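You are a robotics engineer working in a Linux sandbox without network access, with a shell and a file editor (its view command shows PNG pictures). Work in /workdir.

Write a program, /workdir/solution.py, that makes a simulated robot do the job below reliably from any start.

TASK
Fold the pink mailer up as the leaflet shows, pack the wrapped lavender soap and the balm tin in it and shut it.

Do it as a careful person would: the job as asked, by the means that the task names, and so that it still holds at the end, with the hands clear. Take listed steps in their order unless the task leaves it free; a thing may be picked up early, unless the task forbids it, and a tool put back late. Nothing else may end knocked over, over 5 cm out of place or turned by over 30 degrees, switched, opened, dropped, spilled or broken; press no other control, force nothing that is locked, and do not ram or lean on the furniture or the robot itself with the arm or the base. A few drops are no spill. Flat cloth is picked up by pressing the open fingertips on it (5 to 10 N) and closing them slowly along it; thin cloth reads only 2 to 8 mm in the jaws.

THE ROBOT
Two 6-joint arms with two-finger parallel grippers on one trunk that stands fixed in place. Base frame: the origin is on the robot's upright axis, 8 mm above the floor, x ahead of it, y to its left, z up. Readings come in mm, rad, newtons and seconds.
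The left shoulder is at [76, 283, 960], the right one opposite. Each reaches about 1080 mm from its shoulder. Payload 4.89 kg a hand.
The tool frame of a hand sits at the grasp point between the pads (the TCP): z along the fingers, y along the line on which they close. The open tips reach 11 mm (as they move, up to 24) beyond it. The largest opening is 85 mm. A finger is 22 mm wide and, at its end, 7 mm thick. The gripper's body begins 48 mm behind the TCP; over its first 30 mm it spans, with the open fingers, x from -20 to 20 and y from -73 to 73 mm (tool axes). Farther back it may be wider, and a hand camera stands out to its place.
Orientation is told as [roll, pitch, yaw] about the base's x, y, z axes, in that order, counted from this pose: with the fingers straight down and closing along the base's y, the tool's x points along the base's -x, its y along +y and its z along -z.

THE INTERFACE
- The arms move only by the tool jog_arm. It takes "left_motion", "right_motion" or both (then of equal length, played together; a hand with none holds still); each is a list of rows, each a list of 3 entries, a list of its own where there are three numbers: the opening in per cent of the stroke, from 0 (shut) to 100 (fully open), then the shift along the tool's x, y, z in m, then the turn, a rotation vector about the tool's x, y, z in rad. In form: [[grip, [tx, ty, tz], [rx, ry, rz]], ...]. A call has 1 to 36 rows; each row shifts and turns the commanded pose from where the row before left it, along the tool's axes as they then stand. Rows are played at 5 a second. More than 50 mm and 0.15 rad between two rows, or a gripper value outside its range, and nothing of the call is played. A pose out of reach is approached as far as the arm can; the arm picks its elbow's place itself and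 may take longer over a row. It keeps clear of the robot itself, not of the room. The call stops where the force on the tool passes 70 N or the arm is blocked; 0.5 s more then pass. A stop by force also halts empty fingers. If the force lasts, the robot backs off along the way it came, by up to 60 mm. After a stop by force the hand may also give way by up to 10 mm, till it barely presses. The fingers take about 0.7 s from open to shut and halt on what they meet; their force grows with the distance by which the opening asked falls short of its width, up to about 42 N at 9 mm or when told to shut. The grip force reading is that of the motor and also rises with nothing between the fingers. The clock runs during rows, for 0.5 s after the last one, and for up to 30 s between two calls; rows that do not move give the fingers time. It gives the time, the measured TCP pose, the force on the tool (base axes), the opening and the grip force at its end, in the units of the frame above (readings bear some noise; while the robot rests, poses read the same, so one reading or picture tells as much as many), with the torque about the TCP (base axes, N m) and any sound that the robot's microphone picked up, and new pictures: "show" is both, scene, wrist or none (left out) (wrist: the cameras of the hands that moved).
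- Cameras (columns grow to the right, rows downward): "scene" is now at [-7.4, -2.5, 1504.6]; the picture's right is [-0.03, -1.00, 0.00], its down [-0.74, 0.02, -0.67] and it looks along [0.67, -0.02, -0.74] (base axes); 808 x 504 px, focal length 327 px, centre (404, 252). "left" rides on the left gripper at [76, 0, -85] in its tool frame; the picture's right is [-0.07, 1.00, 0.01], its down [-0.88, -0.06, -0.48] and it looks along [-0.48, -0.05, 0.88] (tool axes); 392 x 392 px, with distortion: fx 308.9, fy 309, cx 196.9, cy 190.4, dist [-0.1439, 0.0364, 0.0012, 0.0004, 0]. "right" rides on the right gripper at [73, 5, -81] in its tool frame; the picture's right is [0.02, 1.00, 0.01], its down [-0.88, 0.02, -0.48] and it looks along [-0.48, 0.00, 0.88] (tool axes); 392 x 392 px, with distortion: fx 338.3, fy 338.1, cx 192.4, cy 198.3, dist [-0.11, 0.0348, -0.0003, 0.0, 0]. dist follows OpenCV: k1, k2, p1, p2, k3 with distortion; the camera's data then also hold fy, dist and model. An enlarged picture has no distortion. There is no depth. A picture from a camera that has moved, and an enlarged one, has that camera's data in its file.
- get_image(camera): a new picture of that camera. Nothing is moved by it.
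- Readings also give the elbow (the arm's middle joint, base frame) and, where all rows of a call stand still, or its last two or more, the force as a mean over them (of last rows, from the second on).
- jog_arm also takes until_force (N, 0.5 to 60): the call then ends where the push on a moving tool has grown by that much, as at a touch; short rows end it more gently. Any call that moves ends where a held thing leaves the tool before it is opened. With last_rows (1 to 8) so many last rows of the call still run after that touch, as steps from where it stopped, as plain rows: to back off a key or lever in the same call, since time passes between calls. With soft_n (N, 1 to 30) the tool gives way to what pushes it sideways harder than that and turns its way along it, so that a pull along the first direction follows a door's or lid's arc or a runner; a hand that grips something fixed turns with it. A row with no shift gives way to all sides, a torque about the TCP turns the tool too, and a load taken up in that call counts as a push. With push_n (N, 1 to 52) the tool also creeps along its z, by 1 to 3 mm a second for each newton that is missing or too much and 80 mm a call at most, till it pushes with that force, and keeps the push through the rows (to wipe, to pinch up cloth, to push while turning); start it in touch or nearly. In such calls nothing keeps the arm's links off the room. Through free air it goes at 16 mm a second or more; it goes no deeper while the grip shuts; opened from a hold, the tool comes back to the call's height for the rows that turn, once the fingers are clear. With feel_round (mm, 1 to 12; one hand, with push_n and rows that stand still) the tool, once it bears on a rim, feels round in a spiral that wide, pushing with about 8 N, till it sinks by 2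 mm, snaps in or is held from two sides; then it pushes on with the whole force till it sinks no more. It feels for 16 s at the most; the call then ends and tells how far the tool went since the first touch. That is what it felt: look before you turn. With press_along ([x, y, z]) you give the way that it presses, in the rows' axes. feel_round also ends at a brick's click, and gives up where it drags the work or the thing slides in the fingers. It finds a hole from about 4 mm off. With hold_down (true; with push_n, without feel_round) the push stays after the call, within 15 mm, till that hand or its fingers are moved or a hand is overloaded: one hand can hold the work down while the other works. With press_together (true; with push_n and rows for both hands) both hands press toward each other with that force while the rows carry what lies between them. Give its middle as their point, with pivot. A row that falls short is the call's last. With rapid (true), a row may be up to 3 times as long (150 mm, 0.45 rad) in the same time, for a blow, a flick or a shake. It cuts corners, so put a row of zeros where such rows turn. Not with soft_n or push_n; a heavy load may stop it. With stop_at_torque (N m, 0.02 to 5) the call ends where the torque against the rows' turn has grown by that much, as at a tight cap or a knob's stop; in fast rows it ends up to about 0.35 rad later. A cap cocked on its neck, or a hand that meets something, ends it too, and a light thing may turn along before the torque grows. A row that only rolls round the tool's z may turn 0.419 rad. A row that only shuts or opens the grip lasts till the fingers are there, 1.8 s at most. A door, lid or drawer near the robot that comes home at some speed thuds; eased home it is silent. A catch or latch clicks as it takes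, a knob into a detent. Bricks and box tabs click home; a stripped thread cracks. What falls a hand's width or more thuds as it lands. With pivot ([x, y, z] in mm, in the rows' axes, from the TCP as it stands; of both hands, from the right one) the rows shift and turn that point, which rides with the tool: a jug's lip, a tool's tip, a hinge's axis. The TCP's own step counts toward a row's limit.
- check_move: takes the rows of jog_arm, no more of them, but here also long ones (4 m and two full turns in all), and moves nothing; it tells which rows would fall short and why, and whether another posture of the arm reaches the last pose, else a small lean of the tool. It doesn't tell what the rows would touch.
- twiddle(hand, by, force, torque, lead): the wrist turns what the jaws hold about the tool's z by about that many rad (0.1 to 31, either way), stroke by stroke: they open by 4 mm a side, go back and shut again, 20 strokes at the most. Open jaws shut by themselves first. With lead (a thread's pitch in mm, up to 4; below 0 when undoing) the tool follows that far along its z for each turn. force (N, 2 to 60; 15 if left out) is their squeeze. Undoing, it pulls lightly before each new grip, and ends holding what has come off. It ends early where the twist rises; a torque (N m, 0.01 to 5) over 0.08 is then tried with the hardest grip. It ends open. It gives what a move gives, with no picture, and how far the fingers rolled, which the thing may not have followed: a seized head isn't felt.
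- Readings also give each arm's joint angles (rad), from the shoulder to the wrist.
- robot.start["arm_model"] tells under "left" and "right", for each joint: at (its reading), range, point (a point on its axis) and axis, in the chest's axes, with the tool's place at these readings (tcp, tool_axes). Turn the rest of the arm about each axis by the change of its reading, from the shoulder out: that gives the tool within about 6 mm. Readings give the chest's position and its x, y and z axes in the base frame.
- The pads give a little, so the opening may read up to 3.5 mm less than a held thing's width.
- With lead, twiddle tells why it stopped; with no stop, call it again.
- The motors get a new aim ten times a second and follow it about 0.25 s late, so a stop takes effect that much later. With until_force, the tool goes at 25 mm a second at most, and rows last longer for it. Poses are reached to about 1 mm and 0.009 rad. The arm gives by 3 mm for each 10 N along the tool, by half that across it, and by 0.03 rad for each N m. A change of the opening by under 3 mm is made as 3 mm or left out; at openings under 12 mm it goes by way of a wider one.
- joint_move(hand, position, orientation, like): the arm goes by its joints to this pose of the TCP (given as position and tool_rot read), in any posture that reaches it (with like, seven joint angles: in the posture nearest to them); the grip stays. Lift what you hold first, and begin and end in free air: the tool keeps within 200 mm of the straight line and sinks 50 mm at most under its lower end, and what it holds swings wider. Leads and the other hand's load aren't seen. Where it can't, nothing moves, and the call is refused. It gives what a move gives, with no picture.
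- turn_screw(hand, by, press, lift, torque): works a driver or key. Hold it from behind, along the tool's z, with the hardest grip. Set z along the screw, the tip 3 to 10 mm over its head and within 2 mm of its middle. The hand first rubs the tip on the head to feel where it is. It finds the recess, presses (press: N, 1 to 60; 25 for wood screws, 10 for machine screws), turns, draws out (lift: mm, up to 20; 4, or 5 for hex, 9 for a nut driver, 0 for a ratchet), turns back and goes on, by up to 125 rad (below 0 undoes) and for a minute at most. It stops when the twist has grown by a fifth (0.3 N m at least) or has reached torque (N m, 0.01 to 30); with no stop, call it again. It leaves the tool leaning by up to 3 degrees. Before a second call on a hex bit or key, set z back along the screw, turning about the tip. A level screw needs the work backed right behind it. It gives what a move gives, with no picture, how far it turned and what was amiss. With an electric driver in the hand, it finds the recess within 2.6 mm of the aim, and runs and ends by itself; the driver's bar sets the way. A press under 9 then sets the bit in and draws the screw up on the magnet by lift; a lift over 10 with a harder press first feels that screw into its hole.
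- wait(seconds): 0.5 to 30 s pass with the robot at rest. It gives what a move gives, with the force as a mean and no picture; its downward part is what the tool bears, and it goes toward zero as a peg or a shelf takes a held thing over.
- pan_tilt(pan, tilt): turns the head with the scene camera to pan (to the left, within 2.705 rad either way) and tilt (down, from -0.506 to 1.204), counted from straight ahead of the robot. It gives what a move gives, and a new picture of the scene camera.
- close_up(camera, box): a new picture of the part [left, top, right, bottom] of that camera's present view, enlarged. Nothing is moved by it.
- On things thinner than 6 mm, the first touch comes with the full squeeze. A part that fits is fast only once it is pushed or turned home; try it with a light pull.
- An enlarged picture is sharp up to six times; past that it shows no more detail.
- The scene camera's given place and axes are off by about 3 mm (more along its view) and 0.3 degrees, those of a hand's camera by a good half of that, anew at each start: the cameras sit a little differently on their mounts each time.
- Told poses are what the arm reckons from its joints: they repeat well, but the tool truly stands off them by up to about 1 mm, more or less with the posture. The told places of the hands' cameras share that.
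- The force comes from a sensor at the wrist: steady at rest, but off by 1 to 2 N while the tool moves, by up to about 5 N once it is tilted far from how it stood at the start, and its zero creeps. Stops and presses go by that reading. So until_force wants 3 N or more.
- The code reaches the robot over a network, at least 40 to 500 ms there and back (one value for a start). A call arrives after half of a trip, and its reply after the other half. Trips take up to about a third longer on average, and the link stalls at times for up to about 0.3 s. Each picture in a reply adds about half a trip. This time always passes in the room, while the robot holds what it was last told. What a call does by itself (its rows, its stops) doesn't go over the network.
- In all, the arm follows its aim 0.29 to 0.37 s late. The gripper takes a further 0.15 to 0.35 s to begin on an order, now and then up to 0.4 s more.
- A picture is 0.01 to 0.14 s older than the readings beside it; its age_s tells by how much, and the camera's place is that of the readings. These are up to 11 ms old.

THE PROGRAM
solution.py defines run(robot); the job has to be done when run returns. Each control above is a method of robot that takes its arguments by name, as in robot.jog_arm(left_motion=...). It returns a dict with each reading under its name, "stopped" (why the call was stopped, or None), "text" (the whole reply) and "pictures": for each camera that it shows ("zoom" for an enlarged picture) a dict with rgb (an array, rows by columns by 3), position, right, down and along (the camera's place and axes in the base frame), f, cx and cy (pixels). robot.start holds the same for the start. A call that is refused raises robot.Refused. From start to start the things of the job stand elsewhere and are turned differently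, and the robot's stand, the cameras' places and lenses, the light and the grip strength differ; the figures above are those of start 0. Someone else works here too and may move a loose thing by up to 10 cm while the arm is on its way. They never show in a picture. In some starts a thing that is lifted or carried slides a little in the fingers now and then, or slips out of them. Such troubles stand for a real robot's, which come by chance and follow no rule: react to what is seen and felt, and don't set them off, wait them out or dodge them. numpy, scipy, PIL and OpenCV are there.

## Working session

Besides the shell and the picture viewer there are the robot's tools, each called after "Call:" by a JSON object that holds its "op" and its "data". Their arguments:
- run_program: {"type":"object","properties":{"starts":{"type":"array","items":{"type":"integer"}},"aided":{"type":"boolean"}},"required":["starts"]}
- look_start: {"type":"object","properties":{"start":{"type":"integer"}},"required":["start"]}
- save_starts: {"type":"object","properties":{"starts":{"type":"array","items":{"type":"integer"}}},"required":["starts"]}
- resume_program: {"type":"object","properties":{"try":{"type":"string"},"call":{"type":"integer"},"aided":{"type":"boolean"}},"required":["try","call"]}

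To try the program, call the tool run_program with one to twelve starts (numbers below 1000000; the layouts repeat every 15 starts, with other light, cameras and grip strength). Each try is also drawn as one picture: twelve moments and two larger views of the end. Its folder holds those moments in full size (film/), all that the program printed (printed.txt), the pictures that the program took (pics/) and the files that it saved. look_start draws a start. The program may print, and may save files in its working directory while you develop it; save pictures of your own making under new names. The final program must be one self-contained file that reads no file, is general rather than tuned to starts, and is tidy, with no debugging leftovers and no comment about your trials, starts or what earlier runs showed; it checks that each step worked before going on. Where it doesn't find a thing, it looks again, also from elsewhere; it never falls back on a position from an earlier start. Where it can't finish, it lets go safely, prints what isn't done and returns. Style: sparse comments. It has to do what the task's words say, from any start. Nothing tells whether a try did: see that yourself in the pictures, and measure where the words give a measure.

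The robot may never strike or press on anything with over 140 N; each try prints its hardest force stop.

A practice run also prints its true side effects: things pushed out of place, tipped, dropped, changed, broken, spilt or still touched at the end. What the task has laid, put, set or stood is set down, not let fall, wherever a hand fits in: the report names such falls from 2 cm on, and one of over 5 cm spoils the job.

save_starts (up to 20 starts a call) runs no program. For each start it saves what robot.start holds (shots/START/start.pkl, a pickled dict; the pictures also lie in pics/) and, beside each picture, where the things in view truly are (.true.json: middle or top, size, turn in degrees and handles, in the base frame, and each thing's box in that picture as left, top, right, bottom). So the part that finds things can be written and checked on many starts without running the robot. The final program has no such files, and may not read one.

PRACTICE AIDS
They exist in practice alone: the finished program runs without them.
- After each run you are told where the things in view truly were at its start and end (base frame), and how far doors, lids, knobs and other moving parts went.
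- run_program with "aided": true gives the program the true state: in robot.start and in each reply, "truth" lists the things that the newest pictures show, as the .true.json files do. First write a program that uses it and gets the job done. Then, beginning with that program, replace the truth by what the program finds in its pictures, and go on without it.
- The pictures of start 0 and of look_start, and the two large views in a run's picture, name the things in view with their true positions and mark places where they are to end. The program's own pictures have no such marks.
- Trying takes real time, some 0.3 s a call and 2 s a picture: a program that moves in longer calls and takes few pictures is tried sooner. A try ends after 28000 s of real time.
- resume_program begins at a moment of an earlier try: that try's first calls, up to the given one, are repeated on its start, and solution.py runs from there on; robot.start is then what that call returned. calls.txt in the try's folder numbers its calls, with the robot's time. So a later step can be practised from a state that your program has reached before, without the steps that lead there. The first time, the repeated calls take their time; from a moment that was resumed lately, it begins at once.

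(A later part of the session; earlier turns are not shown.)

```bash
cd /workdir && cat src/40_fold.py src/45_close.py src/50_pack.py src/60_job.py
```

```text
def pushing(frame, side, point, normal, R, step=None):
    """The shut fingertips against the outside of a panel, at a point of its middle plane."""
    reach = CARD / 2 + np.max(TIP_CORNERS @ R.T @ normal)
    return frame.pose(side, point - normal * reach, R, step=step)


def swung(hinge, axis, along, angle, radius):
    """A point of a panel that lay flat and is folded up by an angle, and its inward normal."""
    turn = rot(axis, angle)
    return np.asarray(hinge, float) + turn @ along * radius, turn @ np.cross(axis, along)


def sweep(start, end, step=10.0):
    return np.linspace(start, end, int(np.ceil(abs(end - start) / step)) + 1)


# The least angles at which folded panels must rest for the next step to work.
LEAST = {"front": 76, "back": 87, "ear": 70, "wing": 80, "tuck": 25, "lid": 85}


class Folder(Layer):
    """Folds the blank into a tray."""

    def aside(self, side):
        return self.box.pose(side, [250, -125, 205], tool(-32, 12, -32), self.arms.aim[side].grip, at=TIP)

    def withdraw(self, *sides):
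        if any(gap(self.aside(side), self.arms.aim[side]) > 20 for side in sides):
            self.arms.move({side: self.aside(side) for side in sides})

    def hold_flat(self, side, point, R, opening=STROKE):
        """Holds the card down with both open fingertips."""
        on = self.box.pose(side, [*point, CARD + 11 * abs(R[2, 0])], R, opening)
        self.arms.move({side: [raised(on, 100), raised(on, 30), raised(on, 6)._replace(step=10),
                               raised(on, -14)._replace(step=5)]})

    def let_up(self, side, height=110):
        aim = self.arms.aim[side]
        self.arms.move({side: [raised(aim, 22)._replace(step=8), raised(aim, height)]})

    def front_hold(self, frame, side, grip, lean=0.0):
        return frame.pose(side, [38, -HALF_DEPTH - lean, 37], tool(0, 25, 0), grip, at=TIP)

    def pinch_front(self, side):
        """Takes the front wall between the fingers and brings the mailer to its working place."""
        over = self.front_hold(self.box, side, 45, 0.5 * (90 - self.angles["front"]))
        self.arms.move({side: [raised(over, 60), over._replace(step=15)]})
        self.arms.move({side: self.front_hold(self.box, side, 0)}, rest=4)
        if not 1 < self.arms.read(side, "grip_width") < 6:
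            raise Failed("the front wall is not in the fingers")
        self.box = self.place
        self.arms.move({side: self.front_hold(self.box, side, 0)}, step=8)

    def bear_down(self, side):
        self.arms.move({side: raised(self.front_hold(self.box, side, 0), -5)}, step=6)

    def release(self, side):
        self.arms.move({side: self.front_hold(self.box, side, 0)})
        self.arms.grip(side, 40)
        self.arms.shift(side, Z * 65)

    def press_crease(self, height):
        """Presses a folded wall down to a height, so that it springs back to about upright."""
        for _ in range(5):
            missing = self.box.local(self.arms.tip(self.lead))[2] - height
            spare = 58 - self.arms.read(self.lead, "contact_force")[2]
            if missing < 0.7 or spare < 4:
                break
            self.arms.shift(self.lead, -Z * min(1.8 * missing + 1, spare / 2), step=5)
        self.note("pressed")

    def front_path(self, angle, radius=None):
        radius = radius or np.interp(angle, [0, 50, 130], [50, 47, 53])
        R = tool(0, np.interp(angle, [50, 135], [55, 18]), np.interp(angle, [50, 135], [-90, -60]))
        return pushing(self.box, self.lead, *swung([45, -HALF_DEPTH, CARD / 2], -X, -Y, angle, radius), R)

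    def way_under_front(self):
        under = self.front_path(-20, 54)
        outside = under._replace(p=under.p - self.box.R @ Y * 45)
        return [raised(outside, 120), outside, under._replace(step=15)]

    def break_back(self):
        """Swings the floor up against the held back wall, which leaves the lid off the table afterward."""
        def path(angle):
            return pushing(self.box, self.lead, *swung([45, HALF_DEPTH, CARD / 2], -X, -Y, angle, 161), tool(0, 55, -90))

        self.hold_flat(-self.lead, [35, 110], tool(0, 15, 0), 25)
        self.arms.move({self.lead: self.way_under_front()})
        self.arms.move({self.lead: [path(a) for a in sweep(5, 77)]}, step=20)
        self.note("vee")
        self.arms.move({self.lead: [*(path(a) for a in sweep(77, 10, 12)), self.way_under_front()[-1]]})
        self.note("vee")
        self.let_up(-self.lead, 80)

    def fold_front(self):
        if self.angles["front"] < 10:
            self.break_back()
        else:
            self.arms.move({self.lead: self.way_under_front()})
        self.hold_flat(-self.lead, [70, 28], tool(-90))
        self.note("flat")
        for start in -10, 75:
            self.arms.move({self.lead: [self.front_path(a) for a in sweep(start, 152)]}, step=12)
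            self.press_crease(18)
            self.arms.move({self.lead: [self.front_path(a) for a in sweep(150, 65, 20)]})
        self.arms.move({self.lead: self.front_path(60, 125)})
        self.let_up(-self.lead, 100)

    def back_path(self, angle):
        R = tool(np.interp(angle, [100, 125], [-90, 0]), np.interp(angle, [105, 135], [30, 15]),
                 np.interp(angle, [50, 110, 135], [-20, 0, 25]))
        if angle < 85:
            edge = swung([106, HALF_DEPTH, CARD / 2], X, Y, angle, 162)[0]
            return self.box.pose(self.lead, edge + Y * 13, R, at=[0, 0, np.interp(angle, [25, 45], [-6, 0])])
        x, radius = np.interp(angle, [90, 125, 140], [92, 86, 30]), np.interp(angle, [125, 132], [141, 53])
        return pushing(self.box, self.lead, *swung([x, HALF_DEPTH, CARD / 2], X, Y, angle, radius), R)

    def fold_back(self):
        self.hold_flat(-self.lead, [185, 0], tool(0, 20, 0))
        start = self.back_path(15)
        beside = start._replace(p=start.p + self.box.R @ X * self.lead * 65)
        self.arms.move({self.lead: [self.box.pose(self.lead, [160, -60, 110], tool(-30, 33, -50)),
                                raised(beside, 20), start._replace(step=20)]})
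        self.arms.move({self.lead: [self.back_path(a) for a in sweep(20, 60, 7)]}, step=20)
        for height in 25, 22, 21:
            self.arms.move({self.lead: [self.back_path(a) for a in (*sweep(70, 110, 15), *sweep(118, 160, 6))]}, step=25)
            self.press_crease(height)
            self.arms.move({self.lead: [self.back_path(a) for a in (155, 140, 132, 125, 110, 90, 70)]})
        self.arms.shift(self.lead, self.box.R @ [self.lead * 90, 10, 10])
        self.let_up(-self.lead)

    def rear_flap_path(self, side, hinge, angle):
        azimuth = np.interp(angle, [20, 130], [8, -55])
        R = tool(azimuth, np.interp(angle, [40, 130], [40, 25]), azimuth)
        return pushing(self.box, side, *swung(hinge, -Z, X, angle, 42), R)

    def fold_ears(self, side):
        def front(angle):
            R = tool(np.interp(angle, [0, 160], [-90, -20]), 14, np.interp(angle, [0, 160], [-70, 50]))
            return pushing(self.box, side, *swung([EAR_X, -HALF_DEPTH, 22], Z, X, angle, 41), R)

        def back(angle):
            return self.rear_flap_path(side, [EAR_X, HALF_DEPTH + 2, 20], angle)

        self.pinch_front(-side)
        self.bear_down(-side)
        if self.angles["front ear", side] < LEAST["ear"]:
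            start = min(self.angles["front ear", side] - 18, 10)
            self.arms.move({side: [raised(front(start), 80), front(start)._replace(step=25)]})
            self.crease_flap(side, front, start, 158, 70)
            self.arms.move({side: [raised(front(70), 70)]})
        if self.angles["back ear", side] < LEAST["ear"]:
            self.arms.move({side: [self.box.pose(side, point, tool(8, 40, 8)) for point in
                                   ([175, -20, 80], [175, 105, 40], [140, 118, 25], [112, 116, 20])]}, step=30)
            self.crease_flap(side, back, -55, 160, 130)
            out = raised(back(130), 70)
            self.arms.move({side: out._replace(p=out.p - self.box.R @ Y * 15)}, step=25)
        self.withdraw(side)
        self.release(-side)

    def crease_flap(self, side, path, start, top, end):
        angles = [*sweep(start, top), top, *sweep(top, 85, 20), *sweep(85, top, 15), top]
        self.arms.move({side: [path(a) for a in angles]}, rest=1)
        self.note("flap")
        self.arms.move({side: [path(a) for a in sweep(top, end, 20)]})

    def square_back(self, side):
        """Nudges the back wall upright, or its ear would stand in the way of the side wall's top."""
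        def at(x, y, step=40):
            return self.box.pose(side, [x, y, 125], tool(0, 33, -8), step=step)

        self.arms.move({side: [at(185, -20), at(185, 115), at(92, 115), at(88, 85), at(88, 60, 13), at(88, 60),
                               at(88, 76, 4), at(95, 95), at(190, 95)]})
        self.note("squared")

    def roll_side(self, side, far_edge):
        def lift(angle):
            R = tool(-10, 36, -40)
            if angle < 60:
                edge = swung([WALL_X, -6, CARD / 2], -Y, X, angle, 131)[0]
                return self.box.pose(side, edge, R, at=[-12, 0, -2])
            return pushing(self.box, side, *swung([WALL_X, -8, CARD / 2], -Y, X, angle, 110), R)

        def over(angle):
            R = tool(np.interp(angle, [30, 90], [-10, -90]), np.interp(angle, [0, 80], [36, 10]),
                     np.interp(angle, [20, 80], [-40, -90]))
            return pushing(self.box, side, *swung([WALL_X - 3, -12, HEIGHT + 3], -Y, Z, angle, 48), R)

        held = self.front_hold(self.box, -side, 0)
        pivot = self.box.world([-side * far_edge, 0, 0])
        tilt = rot(self.box.R @ Y, -side * np.degrees(52 / (far_edge + 225)))
        outside = lift(16)._replace(p=lift(16).p + self.box.R @ X * side * 40)
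        self.arms.move({side: raised(outside, 70), -side: Pose(pivot + tilt @ (held.p - pivot), tilt @ held.R, 0)})
        self.arms.move({side: [outside, lift(16)._replace(step=10)]}, step=25)
        self.bear_down(-side)
        self.arms.move({side: [lift(a) for a in sweep(20, 88)]}, step=15)
        self.arms.move({side: [over(a) for a in sweep(10, 100)]}, step=12)
        self.note("over")
        self.straddle(side, (46, 116, 58), rest=3)
        self.straddle(side, (50, 112, 46), (58, 98, 35), (70, 96, 30, 2))

    def straddle(self, side, *stages, rest=2):
        """Goes through stages of inner fingertip, outer fingertip, height and step, astride a side wall."""
        def astride(inner, outer, z, step=5):
            return self.box.pose(side, [(inner + outer) / 2, -10, z], tool(-90, 10, -90), outer - inner, step=step)

        self.arms.move({side: [astride(*stage) for stage in stages]}, rest=rest)

    def gather_side(self, side):
        """Brings a side wall that has sprung open back over the ears, with the outer fingertip alone."""
        def path(angle, radius=53, step=10):
            point, normal = swung([WALL_X, -10, CARD / 2], -Y, X, angle, radius)
            R = rot(Y, np.interp(angle, [40, 90], [58, 22])) @ tool(-90, 10, -90)
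            return self.box.pose(side, point - normal * CARD / 2, R, 55, at=tips(55) - Y * 27.5, step=step)

        self.arms.move({side: [raised(path(28, 120, 40), 90), path(28, 120, 30), *map(path, sweep(28, 90))]})
        self.note("gathered")
        self.straddle(side, (40, 95, 56), (45, 96, 45), (56, 96, 35), (70, 96, 29, 2))
        self.note("low")

    def lock_side(self, side):
        """Squeezes the rolled wall together, rising so that its tabs clear the floor, and presses them home."""
        self.arms.heard = ""
        for squeeze in 5, 2, 0:
            self.straddle(side, (78, 96, 32, 2), (90 - squeeze / 2, 90 + squeeze / 2, 37, 1.5), rest=3)
            self.note("squeezed")
            if self.arms.read(side, "grip_width") > 14:
                break
            for down in 16, 7, 6, 6, 6, 6:
                self.arms.shift(side, -Z * down, step=4)
                if self.arms.heard.count("click") >= 2 or self.arms.read(side, "contact_force")[2] > 46 \
                        or self.box.local(self.arms.tip(side))[2] < 22:
                    break
            self.note("squeezed")
            if "click" in self.arms.heard:
                break
            self.arms.grip(side, 20)
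        self.arms.move({side: self.arms.measured(side)._replace(grip=self.arms.aim[side].grip)})
        self.straddle(side, (55, 125, 42, 20), rest=4)
        self.arms.shift(side, self.box.R @ [0, -15, 65])
        if "click" in self.arms.heard:
            top = self.box.pose(side, [80, -8, HEIGHT + 6], tool(0, 15, -70))
            self.arms.move({side: [raised(top, 30), raised(top, 5), raised(top, -15)._replace(step=4)]})
            self.let_up(side, 60)


class Closer(Folder):
    def hold_wall(self, side):
        """Holds the tray down by the outer edge of a side wall, clear of the lid's way."""
        on = self.box.pose(side, [WALL_X + 5, -18, HEIGHT + 0.6], tool(0, 25, 0), 50)
        self.arms.move({side: [self.box.pose(side, [125, -25, 130], tool(0, 25, 0), 50), raised(on, 6)._replace(step=20),
                               raised(on, -12)._replace(step=5)]})

    def let_wall_go(self, side):
        self.arms.shift(side, Z * 20, step=8)
        self.arms.shift(side, self.box.R @ [side * 40, -10, 60])

    def fold_wing(self, side):
        def path(angle):
            return self.rear_flap_path(side, [WING_X, HALF_DEPTH, 106], angle)

        self.arms.move({side: [self.box.pose(side, point, tool(8, 40, 8)) for point in
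                               ([175, -20, 130], [175, 90, 110], [130, 95, 106])]}, step=30)
        self.crease_flap(side, path, -25, 160, 120)
        self.arms.move({side: [self.box.pose(side, point, tool(-48, 27, -48)) for point in
                               ([80, -15, 115], [120, -50, 160])]}, step=25)

    def lid_lean(self):
        """How far the lid leans forward from upright."""
        return self.angles["back"] + self.angles["lid"] - 90

    def fold_tuck(self, side):
        def held(angle, grip, out=18, lid=0):
            crease, turn = swung([40, HALF_DEPTH, LID_Z], X, Z, lid, LID)[0], rot(X, lid + angle)
            return self.box.pose(side, crease + turn @ Z * out, turn @ tool(0, 35, 0), grip, at=TIP)

        lean = self.lid_lean()
        self.arms.move({side: [self.box.pose(side, [120, -40, 250], tool(0, 35, 0), 50), held(0, 50, 80, lean),
                               held(0, 50, lid=lean)._replace(step=20)]})
        if not 1 < self.arms.grip(side, 0) < 8:
            raise Failed("the tuck flap is not in the fingers")
        self.note("pinched")
        self.arms.move({side: [held(a, 0) for a in sweep(8, 88, 8)]})
        self.note("turned")
        self.arms.move({side: [held(a, 0) for a in sweep(80, 48, 8)]})
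        self.arms.grip(side, 40)
        self.arms.move({side: held(48, 40, 80)})

    def astride_crease(self, side, lid, tuck, wider=0.0):
        """One fingertip on the lid and one on the tuck flap, with the crease between them."""
        lean = np.interp(lid, [25, 55, 72, 90], [0, 20, 20, 5])
        across = rot(X, lean) @ Y
        crease, lid_normal = swung([30, HALF_DEPTH, LID_Z], X, Z, lid, LID)
        point, tuck_normal = swung(crease, X, Z, lid + tuck, np.interp(tuck, [60, 100], [31, 38]))
        front = point - tuck_normal * CARD / 2
        span = ((crease - front) @ lid_normal - CARD / 2) / (across @ lid_normal) + wider
        return self.box.pose(side, front + across * span / 2, tool(0, lean, -90), span)

    def on_lid(self, side, lid):
        """The rear fingertip on the lid and the other one clear of the front wall."""
        point, normal = swung([30, HALF_DEPTH, LID_Z], X, Z, lid, LID - 28)
        R = tool(0, np.interp(lid, [70, 90], [20, 8]), -90)
        return self.box.pose(side, point - normal * CARD / 2, R, 60, at=tips(60) - Y * 30)

    def shut_lid(self, side):
        def astride(*shape):
            return self.astride_crease(side, *shape)

        lid, tuck = min(self.lid_lean(), 46), self.angles["tuck"] - 5
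        self.arms.move({side: [self.box.pose(side, [120, -40, 260], tool(0), 60), raised(astride(lid, tuck, 25), 50),
                               raised(astride(lid, tuck, 25), 12)]})
        self.note("first")
        self.arms.move({side: [astride(lid, a, np.interp(a, [tuck, 105], [25, 6])) for a in sweep(tuck + 5, 105)]})
        self.note("vee")
        self.arms.move({side: [astride(a, np.interp(a, [0, 42], [105, 119])) for a in sweep(lid, 52, 6)]})
        self.note("near")
        self.arms.move({side: [astride(a, 119) for a in sweep(56, 68, 3)]})
        self.note("entered")
        self.arms.move({side: self.on_lid(side, 69)}, step=3, rest=2)
        self.note("loose")
        self.arms.move({side: [self.on_lid(side, a) for a in sweep(72, 91, 3)]})
        self.note("home")
        self.let_up(side)


class Packer(Closer):
    def in_tray(self, kind):
        self.stand_clear()
        view = self.scene_view(self.box.world([0, 10, 20]), 170)
        for rim, middle in view.patches(kind, self.box.origin[2] + CARD):
            x, y, _ = self.box.local(middle)
            if abs(x) < 80 and abs(y) < 55 and np.ptp(view.on_level(rim, middle[2]), axis=0).max() > 30:
                return True
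        return False

    def put_in(self, kind, x, y):
        for _ in range(4):
            side = self.pick(kind)
            start = self.box.local(self.things[kind].centre)
            way = [[side * max(abs(start[0]), 240), start[1], 0], [side * 235, -30, 0], [side * 60, -30, 0]]
            self.set_down(side, kind, self.box.world([x, y, CARD]), self.box.yaw - 90, self.box.world(way))
            self.withdraw(side)
            if self.in_tray(kind):
                return self.look()
            self.things[kind] = None
        raise Failed(f"the {kind} is not in the mailer")

    def push_tin(self, side):
        def at(x, z):
            return self.box.pose(side, [x, 17, z], tool(-90, 12, -90))

        width = (self.things["tin"] or KINDS["tin"]).width
        start = -width / 2 - 3
        self.withdraw(LEFT, RIGHT)
        self.hold_wall(-side)
        self.arms.move({side: [self.box.pose(side, [60, -30, 130], tool(-90, 12, -90)), at(start, 95), at(start, 15),
                               at(63 - width, 15)._replace(step=6), at(start + 10, 20), at(0, 130)]}, step=25)
        self.withdraw(side)
        self.let_wall_go(-side)

    def pack(self):
        side = self.nearer_hand(self.things["tin"].centre)
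        self.put_in("tin", side * 17, 17)
        self.push_tin(side)
        self.put_in("soap", -side * 17, 5)


def both(name, angle):
    return {(name, side): angle for side in NAME}


class Job(Packer):
    def let_go(self):
        """Sets down or releases whatever the hands hold and draws them clear."""
        for side in NAME:
            width = self.arms.read(side, "grip_width")
            if width > self.arms.aim[side].grip + 1.5:
                if width > 35:
                    self.arms.shift(side, -Z * 150, step=5, until_force=8)
                self.arms.grip(side, min(STROKE, width + (8 if width > 35 else 50)))
        for side in NAME:
            if self.box and self.box.local(self.arms.tip(side))[2] < 200:
                self.arms.shift(side, -self.arms.aim[side].R[:, 2] * 90, step=15)
        self.stand_clear()

    def until(self, act, done, tries=3):
        """Acts until a look shows that it has worked."""
        trouble = Failed("it did not stay as it should")
        for _ in range(tries):
            try:
                self.withdraw(LEFT, RIGHT)
                act()
                self.withdraw(LEFT, RIGHT)
            except Failed as failure:
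                trouble = failure
                self.note(f"trouble: {failure}")
                self.let_go()
            if done():
                return
        raise trouble

    def survey(self):
        self.stand_clear()
        self.find_blank()
        self.calibrate()
        self.choose_place()

    def front_wall(self):
        def act():
            if max(self.angles[name] for name in ("floor", "front", "back")) < 10:
                self.lay_out()
            self.fold_front()

        def done():
            up = {"front": 88, **both("front ear", -40)}
            self.look(["floor", "back", *up], {**up, "floor": 0, "back": 30}, {**up, "floor": 18, "back": 0})
            return self.angles["front"] > LEAST["front"]

        self.until(act, done)

    def back_wall(self):
        def done():
            self.look(["front", "back", "lid", *both("front ear", 0)],
                      {"floor": 0, "back": 92, **both("back ear", -33)}, {"floor": 22, "back": 0})
            return self.angles["back"] > LEAST["back"]

        self.until(self.fold_back, done)

    def ears(self, side):
        ears = {("front ear", side): 85, ("back ear", side): 85}

        def done():
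            self.look(["front", "back", *ears], ears)
            return all(self.angles[ear] > LEAST["ear"] for ear in ears)

        self.until(lambda: self.fold_ears(side), done)

    def side_wall(self, side):
        def shape(*angles):
            return {(name, side): angle for name, angle in zip(("outer", "top", "inner", "front ear", "back ear"), angles)}

        def act():
            self.pinch_front(-side)
            if self.angles["back"] < 87:
                self.square_back(side)
            if self.angles["top", side]:
                self.bear_down(-side)
                self.gather_side(side)
            else:
                self.roll_side(side, 95 if self.angles["top", -side] else 226)
            self.lock_side(side)
            self.release(-side)

        def done():
            self.look(["front", "back", ("outer", side)], shape(90, 90, 90, 90, 90), shape(45, 40, 62), shape(45, 40, 10))
            return self.angles["outer", side] > 80

        self.until(act, done, 4)

    def held_by_wall(self, side, act):
        self.hold_wall(-side)
        act(side)
        self.let_wall_go(-side)

    def wing(self, side):
        def done():
            self.look(["lid", ("wing", side)], {("wing", side): 88})
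            return self.angles["wing", side] > LEAST["wing"]

        self.until(lambda: self.held_by_wall(side, self.fold_wing), done)

    def tuck(self):
        def done():
            self.look(["lid", "tuck"], {"tuck": 42})
            return self.angles["tuck"] > LEAST["tuck"]

        self.until(lambda: self.held_by_wall(self.lead, self.fold_tuck), done)

    def shut(self):
        def done():
            self.arms.call("wait", seconds=3)
            self.look(["lid"], {"lid": 90, "tuck": 92}, {"lid": 35, "tuck": 62})
            return self.angles["lid"] > LEAST["lid"]

        self.until(lambda: self.held_by_wall(self.lead, self.shut_lid), done)

    def steps(self):
        return [("finding the mailer", self.survey),
                ("making room", self.make_room),
                ("laying the mailer out", self.lay_out),
                ("front wall", self.front_wall),
                ("back wall", self.back_wall),
                *((f"{NAME[side]} ears", partial(self.ears, side)) for side in (LEFT, RIGHT)),
                *((f"{NAME[side]} side wall", partial(self.side_wall, side)) for side in (RIGHT, LEFT)),
                ("packing", self.pack),
                *((f"{NAME[side]} wing", partial(self.wing, side)) for side in (LEFT, RIGHT)),
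                ("tuck flap", self.tuck),
                ("shutting the lid", self.shut)]


def run(robot):
    job = Job(robot)
    steps = job.steps()
    try:
        while steps:
            steps[0][1]()
            steps.pop(0)
        job.stand_clear()
        print("The mailer is folded, packed and shut.")
    except Failed as trouble:
        with suppress(Failed):
            job.let_go()
        print(f"Stopped, as {trouble}. Not done: {', '.join(name for name, _ in steps) or 'parking the hands'}.")
```

```bash
cd /workdir && cat src/30_see.py src/35_survey.py
```

```text
Thing = namedtuple("Thing", "centre yaw length width")
# Rough size, and the footprint for a length and width of 1.
Kind = namedtuple("Kind", "length width height footprint")
KINDS = {"soap": Kind(78, 50, 20, np.array([[1, 1, 0], [-1, 1, 0], [-1, -1, 0], [1, -1, 0]]) / 2),
         "tin": Kind(54, 54, 18, np.array([heading(a) / 2 for a in range(0, 360, 10)]))}


def blobs(mask, least):
    count, labels, stats, _ = cv2.connectedComponentsWithStats(mask.astype(np.uint8))
    order = sorted(range(1, count), key=lambda i: -stats[i, cv2.CC_STAT_AREA])
    return [labels == i for i in order[:12] if stats[i, cv2.CC_STAT_AREA] >= least]


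def outline(mask):
    contours = cv2.findContours(mask.astype(np.uint8), cv2.RETR_EXTERNAL, cv2.CHAIN_APPROX_NONE)[0]
    return np.vstack(contours)[:, 0] + 0.5


def descend(cost, values, steps):
    values, least = np.array(values, float), cost(values)
    for step in steps:
        improved = True
        while improved:
            improved = False
            for change in np.vstack([np.eye(len(values)), -np.eye(len(values))]) * step:
                while (trial := cost(values + change)) < least:
                    values, least, improved = values + change, trial, True
    return values


class View:
    """A picture without distortion, with its colours measured against the grey of the table."""

    def __init__(self, picture, offset=0.0):
        self.position = np.array(picture["position"], float) + offset
        self.axes = np.array([picture["right"], picture["down"], picture["along"]], float)
        self.f, self.centre = picture["f"], np.array([picture["cx"], picture["cy"]], float)
        r, g, b = np.moveaxis(np.log(cv2.GaussianBlur(picture["rgb"].astype(np.float32), (0, 0), 0.9) + 5), 2, 0)
        red, blue = r - g, b - g
        plain = (g > np.percentile(g, 60) - 0.6) & (np.abs(blue - np.median(blue)) < 0.12)
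        grey = plain & (red < np.percentile(red[plain], 15) + 0.1)
        self.red, self.blue = red - np.median(red[grey]), blue - np.median(blue[grey])
        self.light = np.maximum(r, b) - np.median(np.maximum(r, b)[grey])
        pink = (self.red - 0.7 * np.abs(self.blue - 0.15 * self.red) - 0.07) / 0.14
        shade = cv2.cvtColor(picture["rgb"], cv2.COLOR_RGB2GRAY)
        flutes = np.abs(np.log((shade + 12.0) / (cv2.medianBlur(shade, 11) + 12.0))) > 0.25
        self.pink = cv2.morphologyEx((255 * np.clip(pink, 0, 1) * ~flutes).astype(np.uint8), cv2.MORPH_OPEN,
                                     np.ones((5, 5)))
        dark = ((self.light < -0.8) & (self.pink < 128)).astype(np.uint8)
        self.known = 1 - cv2.dilate(cv2.erode(dark, np.ones((9, 9))), np.ones((15, 15)))

    def pixels(self, points):
        local = (np.asarray(points) - self.position) @ self.axes.T
        return self.centre + self.f * local[..., :2] / np.maximum(local[..., 2:], 20)

    def on_level(self, pixels, z):
        rays = np.c_[(pixels - self.centre) / self.f, np.ones(len(pixels))] @ self.axes
        return self.position + rays * (z - self.position[2]) / np.minimum(rays[:, 2:], -0.01)

    def polygon(self, points):
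        return np.round((self.pixels(points) - 0.5) * 16).astype(np.int32)

    def drawn(self, frame, angles):
        """Where the mailer would show pink. Its cut edges are not pink."""
        image, eye = np.zeros_like(self.pink), frame.local(self.position)
        for corners, normal, cut in sorted(folded(angles), key=lambda p: -np.linalg.norm(p[0].mean(0) - eye)):
            half = normal * np.sign((eye - corners[0]) @ normal) * CARD / 2
            near, far = self.polygon(frame.world([corners + half, corners - half]))
            for i in range(len(corners) - 1 if cut else 0):
                cv2.fillConvexPoly(image, np.array([near[i], near[i + 1], far[i + 1], far[i]]), 0, shift=4)
            cv2.fillPoly(image, [near], 255, shift=4)
        return image

    def mismatch(self, frame, angles):
        return cv2.norm(self.drawn(frame, angles), self.pink, cv2.NORM_L1, self.known)

    def agreement(self, frame, angles):
        drawn = self.drawn(frame, angles)
        near = (cv2.dilate(drawn, np.ones((61, 61))) > 0) & (self.known > 0)
        return np.minimum(drawn, self.pink)[near].sum() / max(1, np.maximum(drawn, self.pink)[near].sum())

    def rough_blank(self):
        """The flat blank, wherever it lies. Its apparent area tells the table's height."""
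        found = []
        for blob in blobs(self.pink > 128, 600)[:3]:
            moments = cv2.moments(self.on_level(outline(blob), 0)[:, :2].astype(np.float32))
            shadow = np.array([moments["m10"], moments["m01"], 0]) / moments["m00"]
            middle = self.position + (shadow - self.position) * np.sqrt(BLANK_AREA / moments["m00"])
            frames = [Frame(middle - rot(Z, yaw) @ MIDDLE, yaw) for yaw in range(0, 360, 6)]
            found.append(self.fit_blank(min(frames, key=lambda frame: self.mismatch(frame, {}))))
        return max(found, key=lambda frame: self.agreement(frame, {}), default=None)

    def fit_blank(self, frame):
        ray = unit(frame.world(MIDDLE) - self.position)

        def moved(v):
            return Frame(frame.origin + [v[0], v[1], 0] + ray * 4 * v[3], frame.yaw + v[2] / 2)

        return moved(descend(lambda v: self.mismatch(moved(v), {}), np.zeros(4), (8, 3, 1, 0.4)))

    def patches(self, kind, level):
        """The outlines and middles of the patches that have the thing's colour."""
        if kind == "soap":
            mask = (self.blue > 0.16) & (self.red > 0.2 * self.blue) & (self.red < 1.25 * self.blue)
        else:
            mask = (self.blue < -0.22) & (self.red > -0.06) & (self.red < -0.7 * self.blue)
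        mask = cv2.morphologyEx((mask & (self.light > -1.3)).astype(np.uint8), cv2.MORPH_CLOSE, np.ones((5, 5)))
        for rim in map(outline, blobs(mask, 25)):
            yield rim, self.on_level(np.array([rim.min(0) + rim.max(0)]) / 2, level + KINDS[kind].height / 2)[0]

    def things(self, kind, level):
        """The patches that also have the thing's shape and size, as (misfit, thing)."""
        length, width, height, footprint = KINDS[kind]
        ways = np.array([heading(a)[:2] for a in range(0, 360, 10)])
        found = []
        for rim, middle in self.patches(kind, level):
            scale = (middle - self.position) @ self.axes[2] / self.f
            if not 35 < np.ptp(rim, axis=0).max() * scale < 150:
                continue

            def thing(v):
                size = 1 + v[3] / 100
                return Thing(np.array([*middle[:2] + v[:2], level]), v[2], length * size, width * size)

            def misfit(v):
                t = thing(v)
                foot = Frame(t.centre, t.yaw).world(footprint * [t.length, t.width, 0])
                reach = (self.pixels(np.vstack([foot, foot + Z * height])) @ ways.T).max(0)
                return (reach - (rim @ ways.T).max(0)) * scale

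            fit = min((optimize.least_squares(misfit, [0, 0, yaw, 0], x_scale=10, max_nfev=20)
                       for yaw in ((0, 45, 90, 135) if length > width else (0,))), key=lambda fit: fit.cost)
            error = np.hypot(np.sqrt(np.mean(fit.fun ** 2)), fit.x[3] / 8)
            if error < 3.5:
                found.append((error, thing(fit.x)))
        return found


def fit_mailer(views, frame, angles, free=(), span=30):
    """Refines where the mailer stands and how the free creases are bent. Gives the mismatch, frame and angles."""
    def state(v):
        return (Frame(frame.world([v[0], v[1], 0]), frame.yaw + v[2] / 2),
                {**angles, **{name: angles[name] + by for name, by in zip(free, np.clip(v[3:], -span, span))}})

    def cost(v):
        return sum(view.mismatch(*state(v)) / view.pink.size for view in views)

    values = descend(cost, np.zeros(3 + len(free)), (8, 3, 1))
    for only in np.eye(len(values), dtype=bool)[3:]:
        values = min((np.where(only, by, values) for by in range(-span, span + 1, 2)), key=cost)
    values = descend(cost, values, (3, 1, 0.4))
    return cost(values), *state(values)


def best(found):
    return min(found, key=lambda entry: entry[0])[1] if found else None


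class Surveyor:
    """Finds the table, the mailer and the things. `box` is where the mailer is, `place` where it is worked on."""

    def __init__(self, robot):
        self.arms = Arms(robot)
        self.overview, self.camera_offset = None, np.zeros(3)
        self.box = self.place = self.lead = None
        self.angles, self.table, self.things = dict.fromkeys(PANELS, 0), {}, {}

    def note(self, what):
        pass

    def stand_clear(self, *sides):
        paths = {}
        for side in sides or NAME:
            aim = self.arms.aim[side]
            top = self.box.origin[2] + 270 if self.box else aim.p[2] + 30
            paths[side] = [raised(aim, max(0, top - 30 - aim.p[2])),
                           Pose(np.array([400, -side * 560, top]), tool(180), aim.grip)]
        self.arms.move(paths, step=48)

    def turn_head(self, pan):
        self.overview = View(self.arms.call("pan_tilt", pan=float(pan), tilt=0.75)["pictures"]["scene"])

    def scene_view(self, middle, radius):
        size = np.array(self.overview.pink.shape[::-1])
        half = self.overview.f * radius / ((middle - self.overview.position) @ self.overview.axes[2])
        half = size * min(half / size[0], 0.5)
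        centre = np.clip(self.overview.pixels(middle), half, size - half)
        reply = self.arms.call("close_up", camera="scene", box=[int(v) for v in (*(centre - half), *(centre + half))])
        return View(reply["pictures"]["zoom"], self.camera_offset)

    def hand_view(self, side):
        rows, columns, _ = self.arms.robot.start["pictures"][NAME[side]]["rgb"].shape
        return View(self.arms.call("close_up", camera=NAME[side], box=[0, 0, columns, rows])["pictures"]["zoom"])

    def find_blank(self):
        for pan in 0, 0.4, -0.4:
            self.turn_head(pan)
            self.box = self.overview.rough_blank()
            if self.box and self.overview.agreement(self.box, {}) > 0.6:
                self.turn_head(np.radians(bearing(self.box.origin)))
                self.box = self.scene_view(self.box.world(MIDDLE), 380).fit_blank(self.box)
                return
        raise Failed("the mailer is not to be seen")

    def look_at_blank(self):
        """Updates where the flat blank lies and returns how far that is from where it was believed to be."""
        before, view = self.box, self.scene_view(self.box.world(MIDDLE), 380)
        self.box = fit_mailer([view], before, {})[1]
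        if view.agreement(self.box, {}) < 0.9 and (rough := view.rough_blank()):
            self.box = fit_mailer([view], Frame([*rough.origin[:2], before.origin[2]], rough.yaw), {})[1]
        if view.agreement(self.box, {}) < 0.75:
            raise Failed("the mailer does not lie flat in view")
        self.note("blank")
        return np.linalg.norm(self.box.origin - before.origin)

    def look(self, free=(), *guesses):
        """Updates where the mailer stands and how the free creases are bent. The likeliest guess comes first."""
        views = [self.scene_view(self.box.world([0, 50, 75]), 290), *map(self.hand_view, NAME)]
        fits = [fit_mailer(views, self.box, {**self.angles, **guess}, free, 12 if i else 30)
                for i, guess in enumerate((*guesses, {}))]
        _, box, angles = min(fits, key=lambda fit: fit[0] * (0.95 if fit is fits[0] else 1))
        if views[0].agreement(box, angles) < 0.65:
            raise Failed("the mailer does not have the shape it should")
        self.box, self.angles = box, angles
        self.note(f"look {[int(view.agreement(box, angles) * 100) for view in views]}{[int(fit[0] / fits[0][0] * 100) for fit in fits[1:]]}")

    def calibrate(self):
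        """Feels the table's height on the blank, and sets the head camera by what both hand cameras see."""
        for _ in range(3):
            on = {side: within_reach(side, Pose(self.box.origin - Y * side * 92 + TIP + Z * CARD, tool(-side * 90), 0))
                  for side in NAME}
            self.arms.move({side: [raised(on[side], 230), raised(on[side], 18)] for side in NAME}, step=48)
            for side in NAME:
                if not self.arms.shift(side, -Z * 45, step=3, until_force=4):
                    raise Failed("the table is not felt under the mailer")
                self.arms.shift(side, -Z * 3, step=3)
                self.table[side] = self.arms.tip(side)[2] - CARD - lowest_corner(on[side].R)
                self.arms.shift(side, Z * 10)
            self.box = Frame([*self.box.origin[:2], np.mean(list(self.table.values()))], self.box.yaw)
            above = self.box.world(MIDDLE) + Z * 270
            self.arms.move({side: within_reach(side, Pose(above - Y * side * 140, tool(-side * 90), 0))
                            for side in NAME}, rest=2)
            views = [self.hand_view(side) for side in NAME]
            self.stand_clear()
            moved = self.look_at_blank()
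            left, right = (fit_mailer([view], self.box, {})[1].origin for view in views)
            self.note(f"hands {left - self.box.origin} {right - self.box.origin} {self.table}")
            if moved < 15 and np.linalg.norm(left - right) < 15:
                self.camera_offset += (left + right) / 2 - self.box.origin
                self.box = Frame((left + right) / 2, self.box.yaw)
                return
        raise Failed("the cameras disagree about where the mailer lies")

    def feel_edge(self, side):
        """A point of the table's front edge, felt beside the blank."""
        R = tool(180, 25, 180)
        tip = self.box.world(MIDDLE) + [-240, -side * 280, -17]
        for _ in range(4):
            start = Pose(tip - R @ TIP, R, 0)
            self.arms.move({side: [raised(start, 250), raised(start, 50)]}, step=48)
            if not self.arms.move({side: start}, step=5, until_force=5):
                touched = self.arms.shift(side, X * 200, step=5, until_force=5)
                edge = self.arms.tip(side) + X * 10
                self.arms.shift(side, -X * 25)
                if touched:
                    return edge
            tip -= X * 70
        raise Failed("the table's front edge is not felt")

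    def choose_place(self):
        """The mailer is folded with its front wall over the table's edge, about where it lay."""
        left = self.feel_edge(LEFT)
        self.stand_clear(LEFT)
        right = self.feel_edge(RIGHT)
        self.stand_clear(RIGHT)
        edge = Frame([*(left + right)[:2] / 2, self.box.origin[2]], bearing(right - left))
        self.place = Frame(edge.world([np.clip(edge.origin[1], -30, 30), 83, 0]), edge.yaw)
        self.lead = LEFT if self.place.origin[1] > 0 else RIGHT
        self.note(f"place {self.place.origin} {self.place.yaw}")

    def find(self, kind):
        """Searches the table from the head, and then from each hand."""
        level = self.box.origin[2]
        spots = []
        for across in -330, 330:
            for _, spot in self.scene_view(self.place.world([across, 150, 0]), 480).patches(kind, level):
                x, y, _ = self.place.local(spot)
                if abs(x) < 800 and -100 < y < 480 and all(np.linalg.norm(spot - other) > 50 for other in spots):
                    spots.append(spot)
        found = [entry for spot in spots for entry in self.scene_view(spot, 170).things(kind, level)]
        for side in NAME:
            for across in () if found else (220, 450):
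                self.arms.move({side: self.place.pose(side, [across, 0, 330], tool(-90))}, rest=2)
                found += self.hand_view(side).things(kind, level)
                self.stand_clear(side)
        self.things[kind] = best(found)
        self.note(kind)
        return self.things[kind]
```

```bash
cd /workdir && cat src/37_handle.py src/38_lay.py; cat dev/harness.py dev/build.py dev/l
```

```text
class Handler(Surveyor):
    """Picks up and sets down the soap and the tin."""

    def nearer_hand(self, point):
        return RIGHT if self.place.local(point)[0] > 0 else LEFT

    def camera_side(self, side, thing):
        if thing.length > thing.width:
            return 180 + wrap(thing.yaw - 180, 180)
        return bearing(SHOULDER[side] - thing.centre[:2])

    def grasp(self, thing, camera, opening):
        """The soap is taken near one end, which keeps the fingers clear of the tin in the tray."""
        R = tool(camera, 12, camera)
        point = thing.centre + heading(camera) * (thing.length - thing.width) / 2 + Z * 5
        return Pose(point - R @ tips(thing.width), R, opening)

    def draw_nearer(self, side, thing):
        inward = heading(bearing(SHOULDER[side] - thing.centre[:2]))
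        R = tool(bearing(inward), 25, bearing(inward))

        def hook(along, height):
            return within_reach(side, Pose(thing.centre + inward * along + Z * height - R @ tips(25), R, 25))

        pull = beyond_reach(side, Pose(thing.centre, tool(180))) + 20
        self.arms.move({side: [hook(-58, 240), hook(-58, 40), hook(-58, 9)._replace(step=10),
                               hook(pull, 9)._replace(step=10), hook(pull - 15, 30), hook(pull - 15, 230)]})
        return thing._replace(centre=thing.centre + inward * (pull + 35))

    def aim_at(self, side, kind):
        """Comes down over the thing by what the hand camera shows, and returns the grasp, if it is still there."""
        thing = self.things[kind]
        camera = self.camera_side(side, thing)
        for height in 225, 70, 70, 70:
            over = self.grasp(thing, camera, STROKE)
            over = over._replace(p=over.p + (Z + 0.25 * heading(camera)) * height)
            self.arms.move({side: within_reach(side, over)}, rest=1)
            seen = self.things[kind] = best(self.hand_view(side).things(kind, thing.centre[2]))
            self.note(kind)
            if not seen:
                return None
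            camera += wrap(self.camera_side(side, seen) - camera, 180)
            if beyond_reach(side, self.grasp(seen, camera, STROKE)) > 0:
                self.things[kind] = self.draw_nearer(side, seen)
                return None
            if height < 100 and np.linalg.norm(seen.centre - thing.centre) < 12:
                return self.grasp(seen, camera, STROKE)
            thing = seen
        return None

    def pick(self, kind):
        """Lifts the thing off the table and returns the hand that holds it."""
        for _ in range(6):
            if not self.things.get(kind):
                self.stand_clear()
                if not self.find(kind):
                    raise Failed(f"the {kind} is not to be seen")
            side = self.nearer_hand(self.things[kind].centre)
            self.stand_clear(-side)
            on = self.aim_at(side, kind)
            if not on:
                continue
            self.arms.move({side: [raised(on, 28), on._replace(step=8)]})
            if self.arms.read(side, "contact_force")[2] < 8:
                width = self.arms.grip(side, self.things[kind].width - 10)
                if abs(width - self.things[kind].width) < 6:
                    self.things[kind] = self.things[kind]._replace(
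                        width=width, length=self.things[kind].length * width / self.things[kind].width)
                    self.arms.shift(side, Z * 95, step=20)
                    return side
                self.arms.grip(side, STROKE)
            self.arms.shift(side, Z * 95)
        raise Failed(f"the {kind} could not be picked up")

    def holding(self, side, kind):
        return abs(self.arms.read(side, "grip_width") - self.things[kind].width) < 3

    def set_down(self, side, kind, spot, camera, way=()):
        """Carries the held thing by these points to the spot and lets go. False if it was lost on the way."""
        thing, grip = self.things[kind]._replace(centre=spot, yaw=camera), self.arms.aim[side].grip
        on = self.grasp(thing, camera, grip)
        self.arms.move({side: [raised(self.grasp(thing._replace(centre=point), camera, grip), 92)
                               for point in (*way, spot)]}, step=30, rest=1)
        if self.holding(side, kind):
            seen = best(self.hand_view(side).things(kind, spot[2] + 92))
            slid = (seen.centre - spot) @ heading(camera) if seen else 0
            self.note(f"slid {slid}")
            if abs(slid) > 5:
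                on = on._replace(p=on.p - heading(camera) * np.clip(slid, -20, 20))
            self.arms.move({side: [raised(on, 90), raised(on, 18)]}, step=15)
        arrived = self.holding(side, kind)
        if arrived:
            self.arms.move({side: raised(on, -1.5)}, step=4, until_force=12)
        self.arms.grip(side, thing.width + 6)
        self.arms.move({side: raised(on, 120)._replace(grip=thing.width + 6)}, step=20)
        self.things[kind] = thing if arrived else None
        return arrived

    def in_the_way(self, point):
        x, y, _ = self.place.local(point)
        swept = min(clearance(self.part_way(t), point) for t in np.linspace(0, 1, 25))
        return swept < 75 or abs(x) < 335 and -100 < y < 70 or abs(x) < 240 and y < 190

    def part_way(self, t):
        middle = self.box.world(MIDDLE) * (1 - t) + self.place.world(MIDDLE) * t
        yaw = self.box.yaw + wrap(self.place.yaw - self.box.yaw) * t
        return Frame(middle - rot(Z, yaw) @ MIDDLE, yaw)

    def make_room(self):
        """Sets the soap and the tin aside where they lie in the way of the blank or the fingers."""
        for _ in range(6):
            for kind in KINDS:
                if not self.find(kind):
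                    raise Failed(f"the {kind} is not to be seen")
            blocking = [kind for kind in KINDS if self.in_the_way(self.things[kind].centre)]
            if not blocking:
                return
            for kind in blocking:
                side = self.pick(kind)
                others = [thing.centre for name, thing in self.things.items() if thing and name != kind]
                spots = [self.place.world([side * x, y, 0]) for x in (290, 320, 350, 380) for y in (140, 85, 230)]
                spot = min(spots, key=lambda spot: (any(np.linalg.norm(spot - other) < 110 for other in others),
                                                    any(self.in_the_way(spot + 8 * heading(a)) for a in (0, 120, 240))))
                self.set_down(side, kind, spot, bearing(SHOULDER[side] - spot[:2]))
                self.stand_clear(side)
        raise Failed("there is no room to fold the mailer")


# Pairs of fingertip places in facing inside corners of the flat blank; between them it follows any slide or turn.
CAGES = [((157.5, 73, 0), (-157.5, -73, 0)), ((-157.5, 73, 0), (157.5, -73, 0)),
         ((93, 237, 0), (-157.5, -73, 0)), ((-93, 237, 0), (157.5, -73, 0)), ((130, 129, 0), (-130, 129, 0))]


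class Layer(Handler):
    """Slides the flat blank to its working place."""

    def stroke(self, cage):
        """Both hands' paths, as far toward the place as they get with these corners."""
        corners = dict(zip((RIGHT, LEFT), sorted(cage, key=lambda corner: self.box.world(corner)[1])))
        frames = []
        for frame in map(self.part_way, np.linspace(0, 1, 21)):
            at = {side: frame.world(corners[side]) for side in NAME}
            if at[LEFT][1] - at[RIGHT][1] < 190 or any(beyond_reach(side, Pose(at[side], tool(0))) > 60 for side in NAME):
                break
            frames.append(frame)
        paths = {side: [] for side in NAME}
        for side in NAME:
            for frame in frames:
                quarter = 90 * round((180 + side * 45 - frames[len(frames) // 2].yaw) / 90)
                tip = [*frame.world(corners[side])[:2], self.table[side] + 0.5]
                pose = within_reach(side, Pose(tip + TIP, tool(frame.yaw + quarter), 8, 14))
                paths[side].append(raised(pose, lowest_corner(pose.R)))
        return paths

    def lay_out(self):
        for _ in range(9):
            x, y, _ = self.place.local(self.box.origin)
            if abs(x) < 20 and abs(y) < 9 and abs(wrap(self.box.yaw - self.place.yaw)) < 4.5:
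                self.place = self.box
                return
            paths = max(map(self.stroke, CAGES), key=lambda paths: len(paths[LEFT]))
            if len(paths[LEFT]) < 2:
                raise Failed("the mailer lies out of reach")
            self.arms.move({side: [raised(path[0], 235)._replace(step=48), raised(path[0], 15)._replace(step=48),
                                   path[0]._replace(step=5), path[0], *path, path[-1],
                                   raised(path[-1], 15)._replace(step=5)] for side, path in paths.items()})
            self.box = self.part_way((len(paths[LEFT]) - 1) / 20)
            self.stand_clear()
            self.look_at_blank()
        raise Failed("the mailer does not slide to the table's edge")

# ---------------- dev harness
import builtins, pickle, time as _time, traceback, re
from PIL import Image
np.set_printoptions(precision=1,suppress=True,legacy='1.25')
def log(*a):
    with open('log.txt','a') as f: builtins.print(re.sub(r'(\d\.\d)\d+',r'\1',' '.join(map(str,a))),file=f)
def fmt(v): return '('+','.join(f'{x:.0f}'.replace('-0','0') for x in v)+')'
class Proxy:
    def __init__(s,r,n):
        s._r=r; s.n=n; s.start=dict(r.start); s.Refused=r.Refused; s.truth={}
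        s.start['pictures']={h:dict(rgb=np.zeros((392,392,3))) for h in('left','right')}
    def __getattr__(s,name):
        def f(**kw):
            r=getattr(s._r,name)(**kw); s.n+=1
            if name=='close_up':
                s.truth={t['name'].replace('pink mailer ',''):t for t in r.get('truth',[])}
                p=r['pictures']['zoom']; base=f"s{s.n:03d}_{kw['camera']}"; Image.fromarray(p['rgb']).save(base+'.png',compress_level=1)
                pickle.dump(dict(p,rgb=None,truth=s.truth),open(base+'.pkl','wb'))
            if name in('jog_arm','wait','joint_move'):
                ex=[l for l in r['text'].split('\n') if not l.startswith(('left_','right_','time','chest','head','left joints allow','right joints allow'))]
                ex=' | '.join(ex).replace('the force on the tool changed by as much as was asked','touch').replace("; the commanded pose now lies on the row's line, as far along as the tool got",'').replace(', approached as far as the arm can','').replace('; the commanded pose is now the measured one','')
                if ex and not re.fullmatch(r'stopped in row \d+ \(\w+ hand\): (touch|the held thing left the tool)',ex): log(f'  #{s.n}',ex[:260])
            return r
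        return f
def short(n):
    if isinstance(n,tuple): return NAME[n[1]][0]+''.join(w[0] for w in n[0].split())
    return 'FL' if n=='floor' else n[0]
class Dev(Job):
    def describe(self):
        th=self.arms.robot.truth; m=th.get('pink mailer')
        w=[t for n,t in th.items() if 'wing' in n and abs(t['now'])<3]; B=''
        if m and w and 'back wall' not in th: q=Frame(m['centre'],m['yaw']).local(np.mean([t['centre'] for t in w],0)); B=f"B~{np.degrees(np.arctan2(q[2],q[1]-56.5)):.0f} "
        return B+(f"m{fmt(self.box.local(m['centre'])-[0,0,1.5])}y{wrap(m['yaw']-self.box.yaw):.0f} " if m else '')+' '.join(f"{''.join(w[0] for w in n.split())}={t['now']:.0f}" for n,t in sorted(th.items()) if self.changed(n,t.get('now',0)) and not (abs(t['now']-90)<(4.5 if 'inner' in n or 'top' in n else 1.5) and 'lid' not in n and 'tuck' not in n))+''.join(f" {n[-4:]}{fmt(self.box.local(t['centre']))}{wrap(t['yaw']-self.box.yaw,180):.0f}" for n,t in th.items() if n[-4:] in('soap',' tin') and np.abs(self.box.local(t['centre'])).max()<90)
    def changed(self,n,v,seen={}):
        if abs(seen.get(n,0)-v)>2.5: seen[n]=v; return True
    def hands(self):
        out=[]
        for s in NAME:
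            m=self.arms.measured(s); t=self.box.local(m.p+m.R@tips(m.grip))
            if t[2]<200 or abs(t[0])<200: out.append(f"{NAME[s][0]}{fmt(t)}F{fmt(self.arms.read(s,'contact_force')@self.box.R)}g{m.grip:.1f}")
        return ' '.join(out)
    def note(self,what):
        n=self.arms.robot.n
        if what.split()[0] in('look','blank'):
            a={short(k):round(float(v)) for k,v in self.angles.items() if v!=getattr(Dev,'old',{}).get(k,0) and v!=90}; Dev.old=dict(self.angles)
            log(f'  {n} {what}:',' '.join(f'{k}={v}' for k,v in a.items()),'|',self.describe())
        elif what in KINDS:
            t=self.things[what]; T=[v for k,v in self.arms.robot.truth.items() if k.endswith(' '+what)]
            log(f'  {n} {what}:',t and fmt(self.place.local(t.centre)[:2])+(f" err{fmt(t.centre[:2]-T[0]['centre'][:2])} size{fmt(np.array(t[2:4])-T[0]['size'][:2])}"+(f" y{wrap(t.yaw-T[0]['yaw'],180):.0f}" if what=='soap' else '') if T else ''))
        elif ' ' in what: log(f'  {n} {what}'); return
        elif CFG['notes'] or what in (CFG['names'] or ()):
            self.scene_view(self.box.world([0,30,70]),220); log(f'  {n} {what}:',self.hands(),'|',self.describe())
        elif what in('pressed','squeezed'): log(f'  {n} {what}:',self.hands())
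        self.save(self.arms.robot.n)
    def save(job,name):
        st={k:v for k,v in job.__dict__.items() if k not in('arms','overview')}; st['aim']=job.arms.aim
        open('states.txt','a').write(f'{name} {job.arms.robot.n} {enc(st)}\n')
    def turn_head(self,pan): self._pan=float(pan); Job.turn_head(self,pan)
def enc(o):
    if isinstance(o,Frame): return f'Frame({o.origin.tolist()},{o.yaw})'
    if isinstance(o,tuple) and hasattr(o,'_fields'): return f'{type(o).__name__}({",".join(map(enc,o))})'
    if isinstance(o,np.ndarray): return f'np.array({o.tolist()})'
    if isinstance(o,dict): return '{'+','.join(f'{enc(k)}:{enc(v)}' for k,v in o.items())+'}'
    if isinstance(o,list): return '['+','.join(map(enc,o))+']'
    if isinstance(o,tuple): return '('+''.join(enc(x)+',' for x in o)+')'
    return repr(o)
def run(robot):
    t0=_time.time()
    job=Dev(Proxy(robot,CFG['n']))
    if CFG['state']:
        st=eval(CFG['state']); job.arms.aim=st.pop('aim'); job.angles.update(st.pop('angles')); job.__dict__.update(st)
        if '_pan' in st: job.turn_head(st['_pan'])
    steps=job.steps(); names='survey room lay front back earsL earsR wallR wallL pack wingL wingR tuck shut'.split()
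    if CFG['last']=='x': steps=[('x',job.x)]; names=['x']; CFG['first']='x'
    try:
        for i in range(names.index(CFG['first']),names.index(CFG['last'])+1):
            job.save(names[i]); log(f"={names[i]} {job.arms.robot.n}")
            steps[i][1]()
            job.arms.call('wait',seconds=0.5)
        job.save(names[i+1] if i+1<len(names) else 'end'); job.save('end')
    except Exception: log(traceback.format_exc()[-500:])
    log(f"== done t={job.arms.state.get('time',0):.0f} real={_time.time()-t0:.0f}")
#!/usr/bin/env python3
import sys,glob,os,re
src=''.join(open(f).read() for f in sorted(glob.glob('/workdir/src/*.py')))
if sys.argv[1]=='final':
    src=re.sub(r'\n *self\.note\(.*\)','',src).replace('    def note(self, what):\n        pass\n\n','')
else:
    a=[x for x in sys.argv[2:] if not x.startswith('-')]
    cfg=dict(first=a[0],last=a[1],n=0,state=None,notes='-q' not in sys.argv,truthlook='-t' in sys.argv,names=None)
    if os.path.exists('/workdir/dev/names'): cfg['names']=open('/workdir/dev/names').read().split()
    if len(a)>2:
        d=sorted(glob.glob(f'/workdir/runs/{a[2]}*'))[-1]
        S={l.split(' ',1)[0]:l.strip().split(' ',2)[1:] for l in open(f'{d}/states.txt')}
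        n,st=S[a[0]] if a[0] in S else S['end']; cfg['n']=int(n); cfg['state']=st
        print('resume',os.path.basename(d),n)
    for x in sys.argv:
        if x.startswith('-x'): src+=open(f'/workdir/dev/{x[1:]}.py').read()
    src+='\nCFG='+repr(cfg)+'\n'+open('/workdir/dev/harness.py').read()
open('/workdir/solution.py','w').write(src)
compile(src,'solution.py','exec')
#!/bin/bash
# dev/l [run glob] : compact logs
n=${1:-$(ls /workdir/runs|tail -1|cut -c1-3)_}; for d in /workdir/runs/${n}*; do basename $d; sed -E 's/ [lr]\([^ ]*g(8[45]\.[0-9]|2\.9|3\.2)//; s/ B~[0-9]+//; s/\| m\(-?[012],-?[012],0\)y-?[01] /|/; s/ size\([^)]*\)//; s/g0.0//; s/pressed:/p/; s/squeezed:/s/; s/heard: //; s/, /,/g' $d/log.txt | tr -s ' \n' ' ' | sed 's/ =/\n=/g'; echo; done
```

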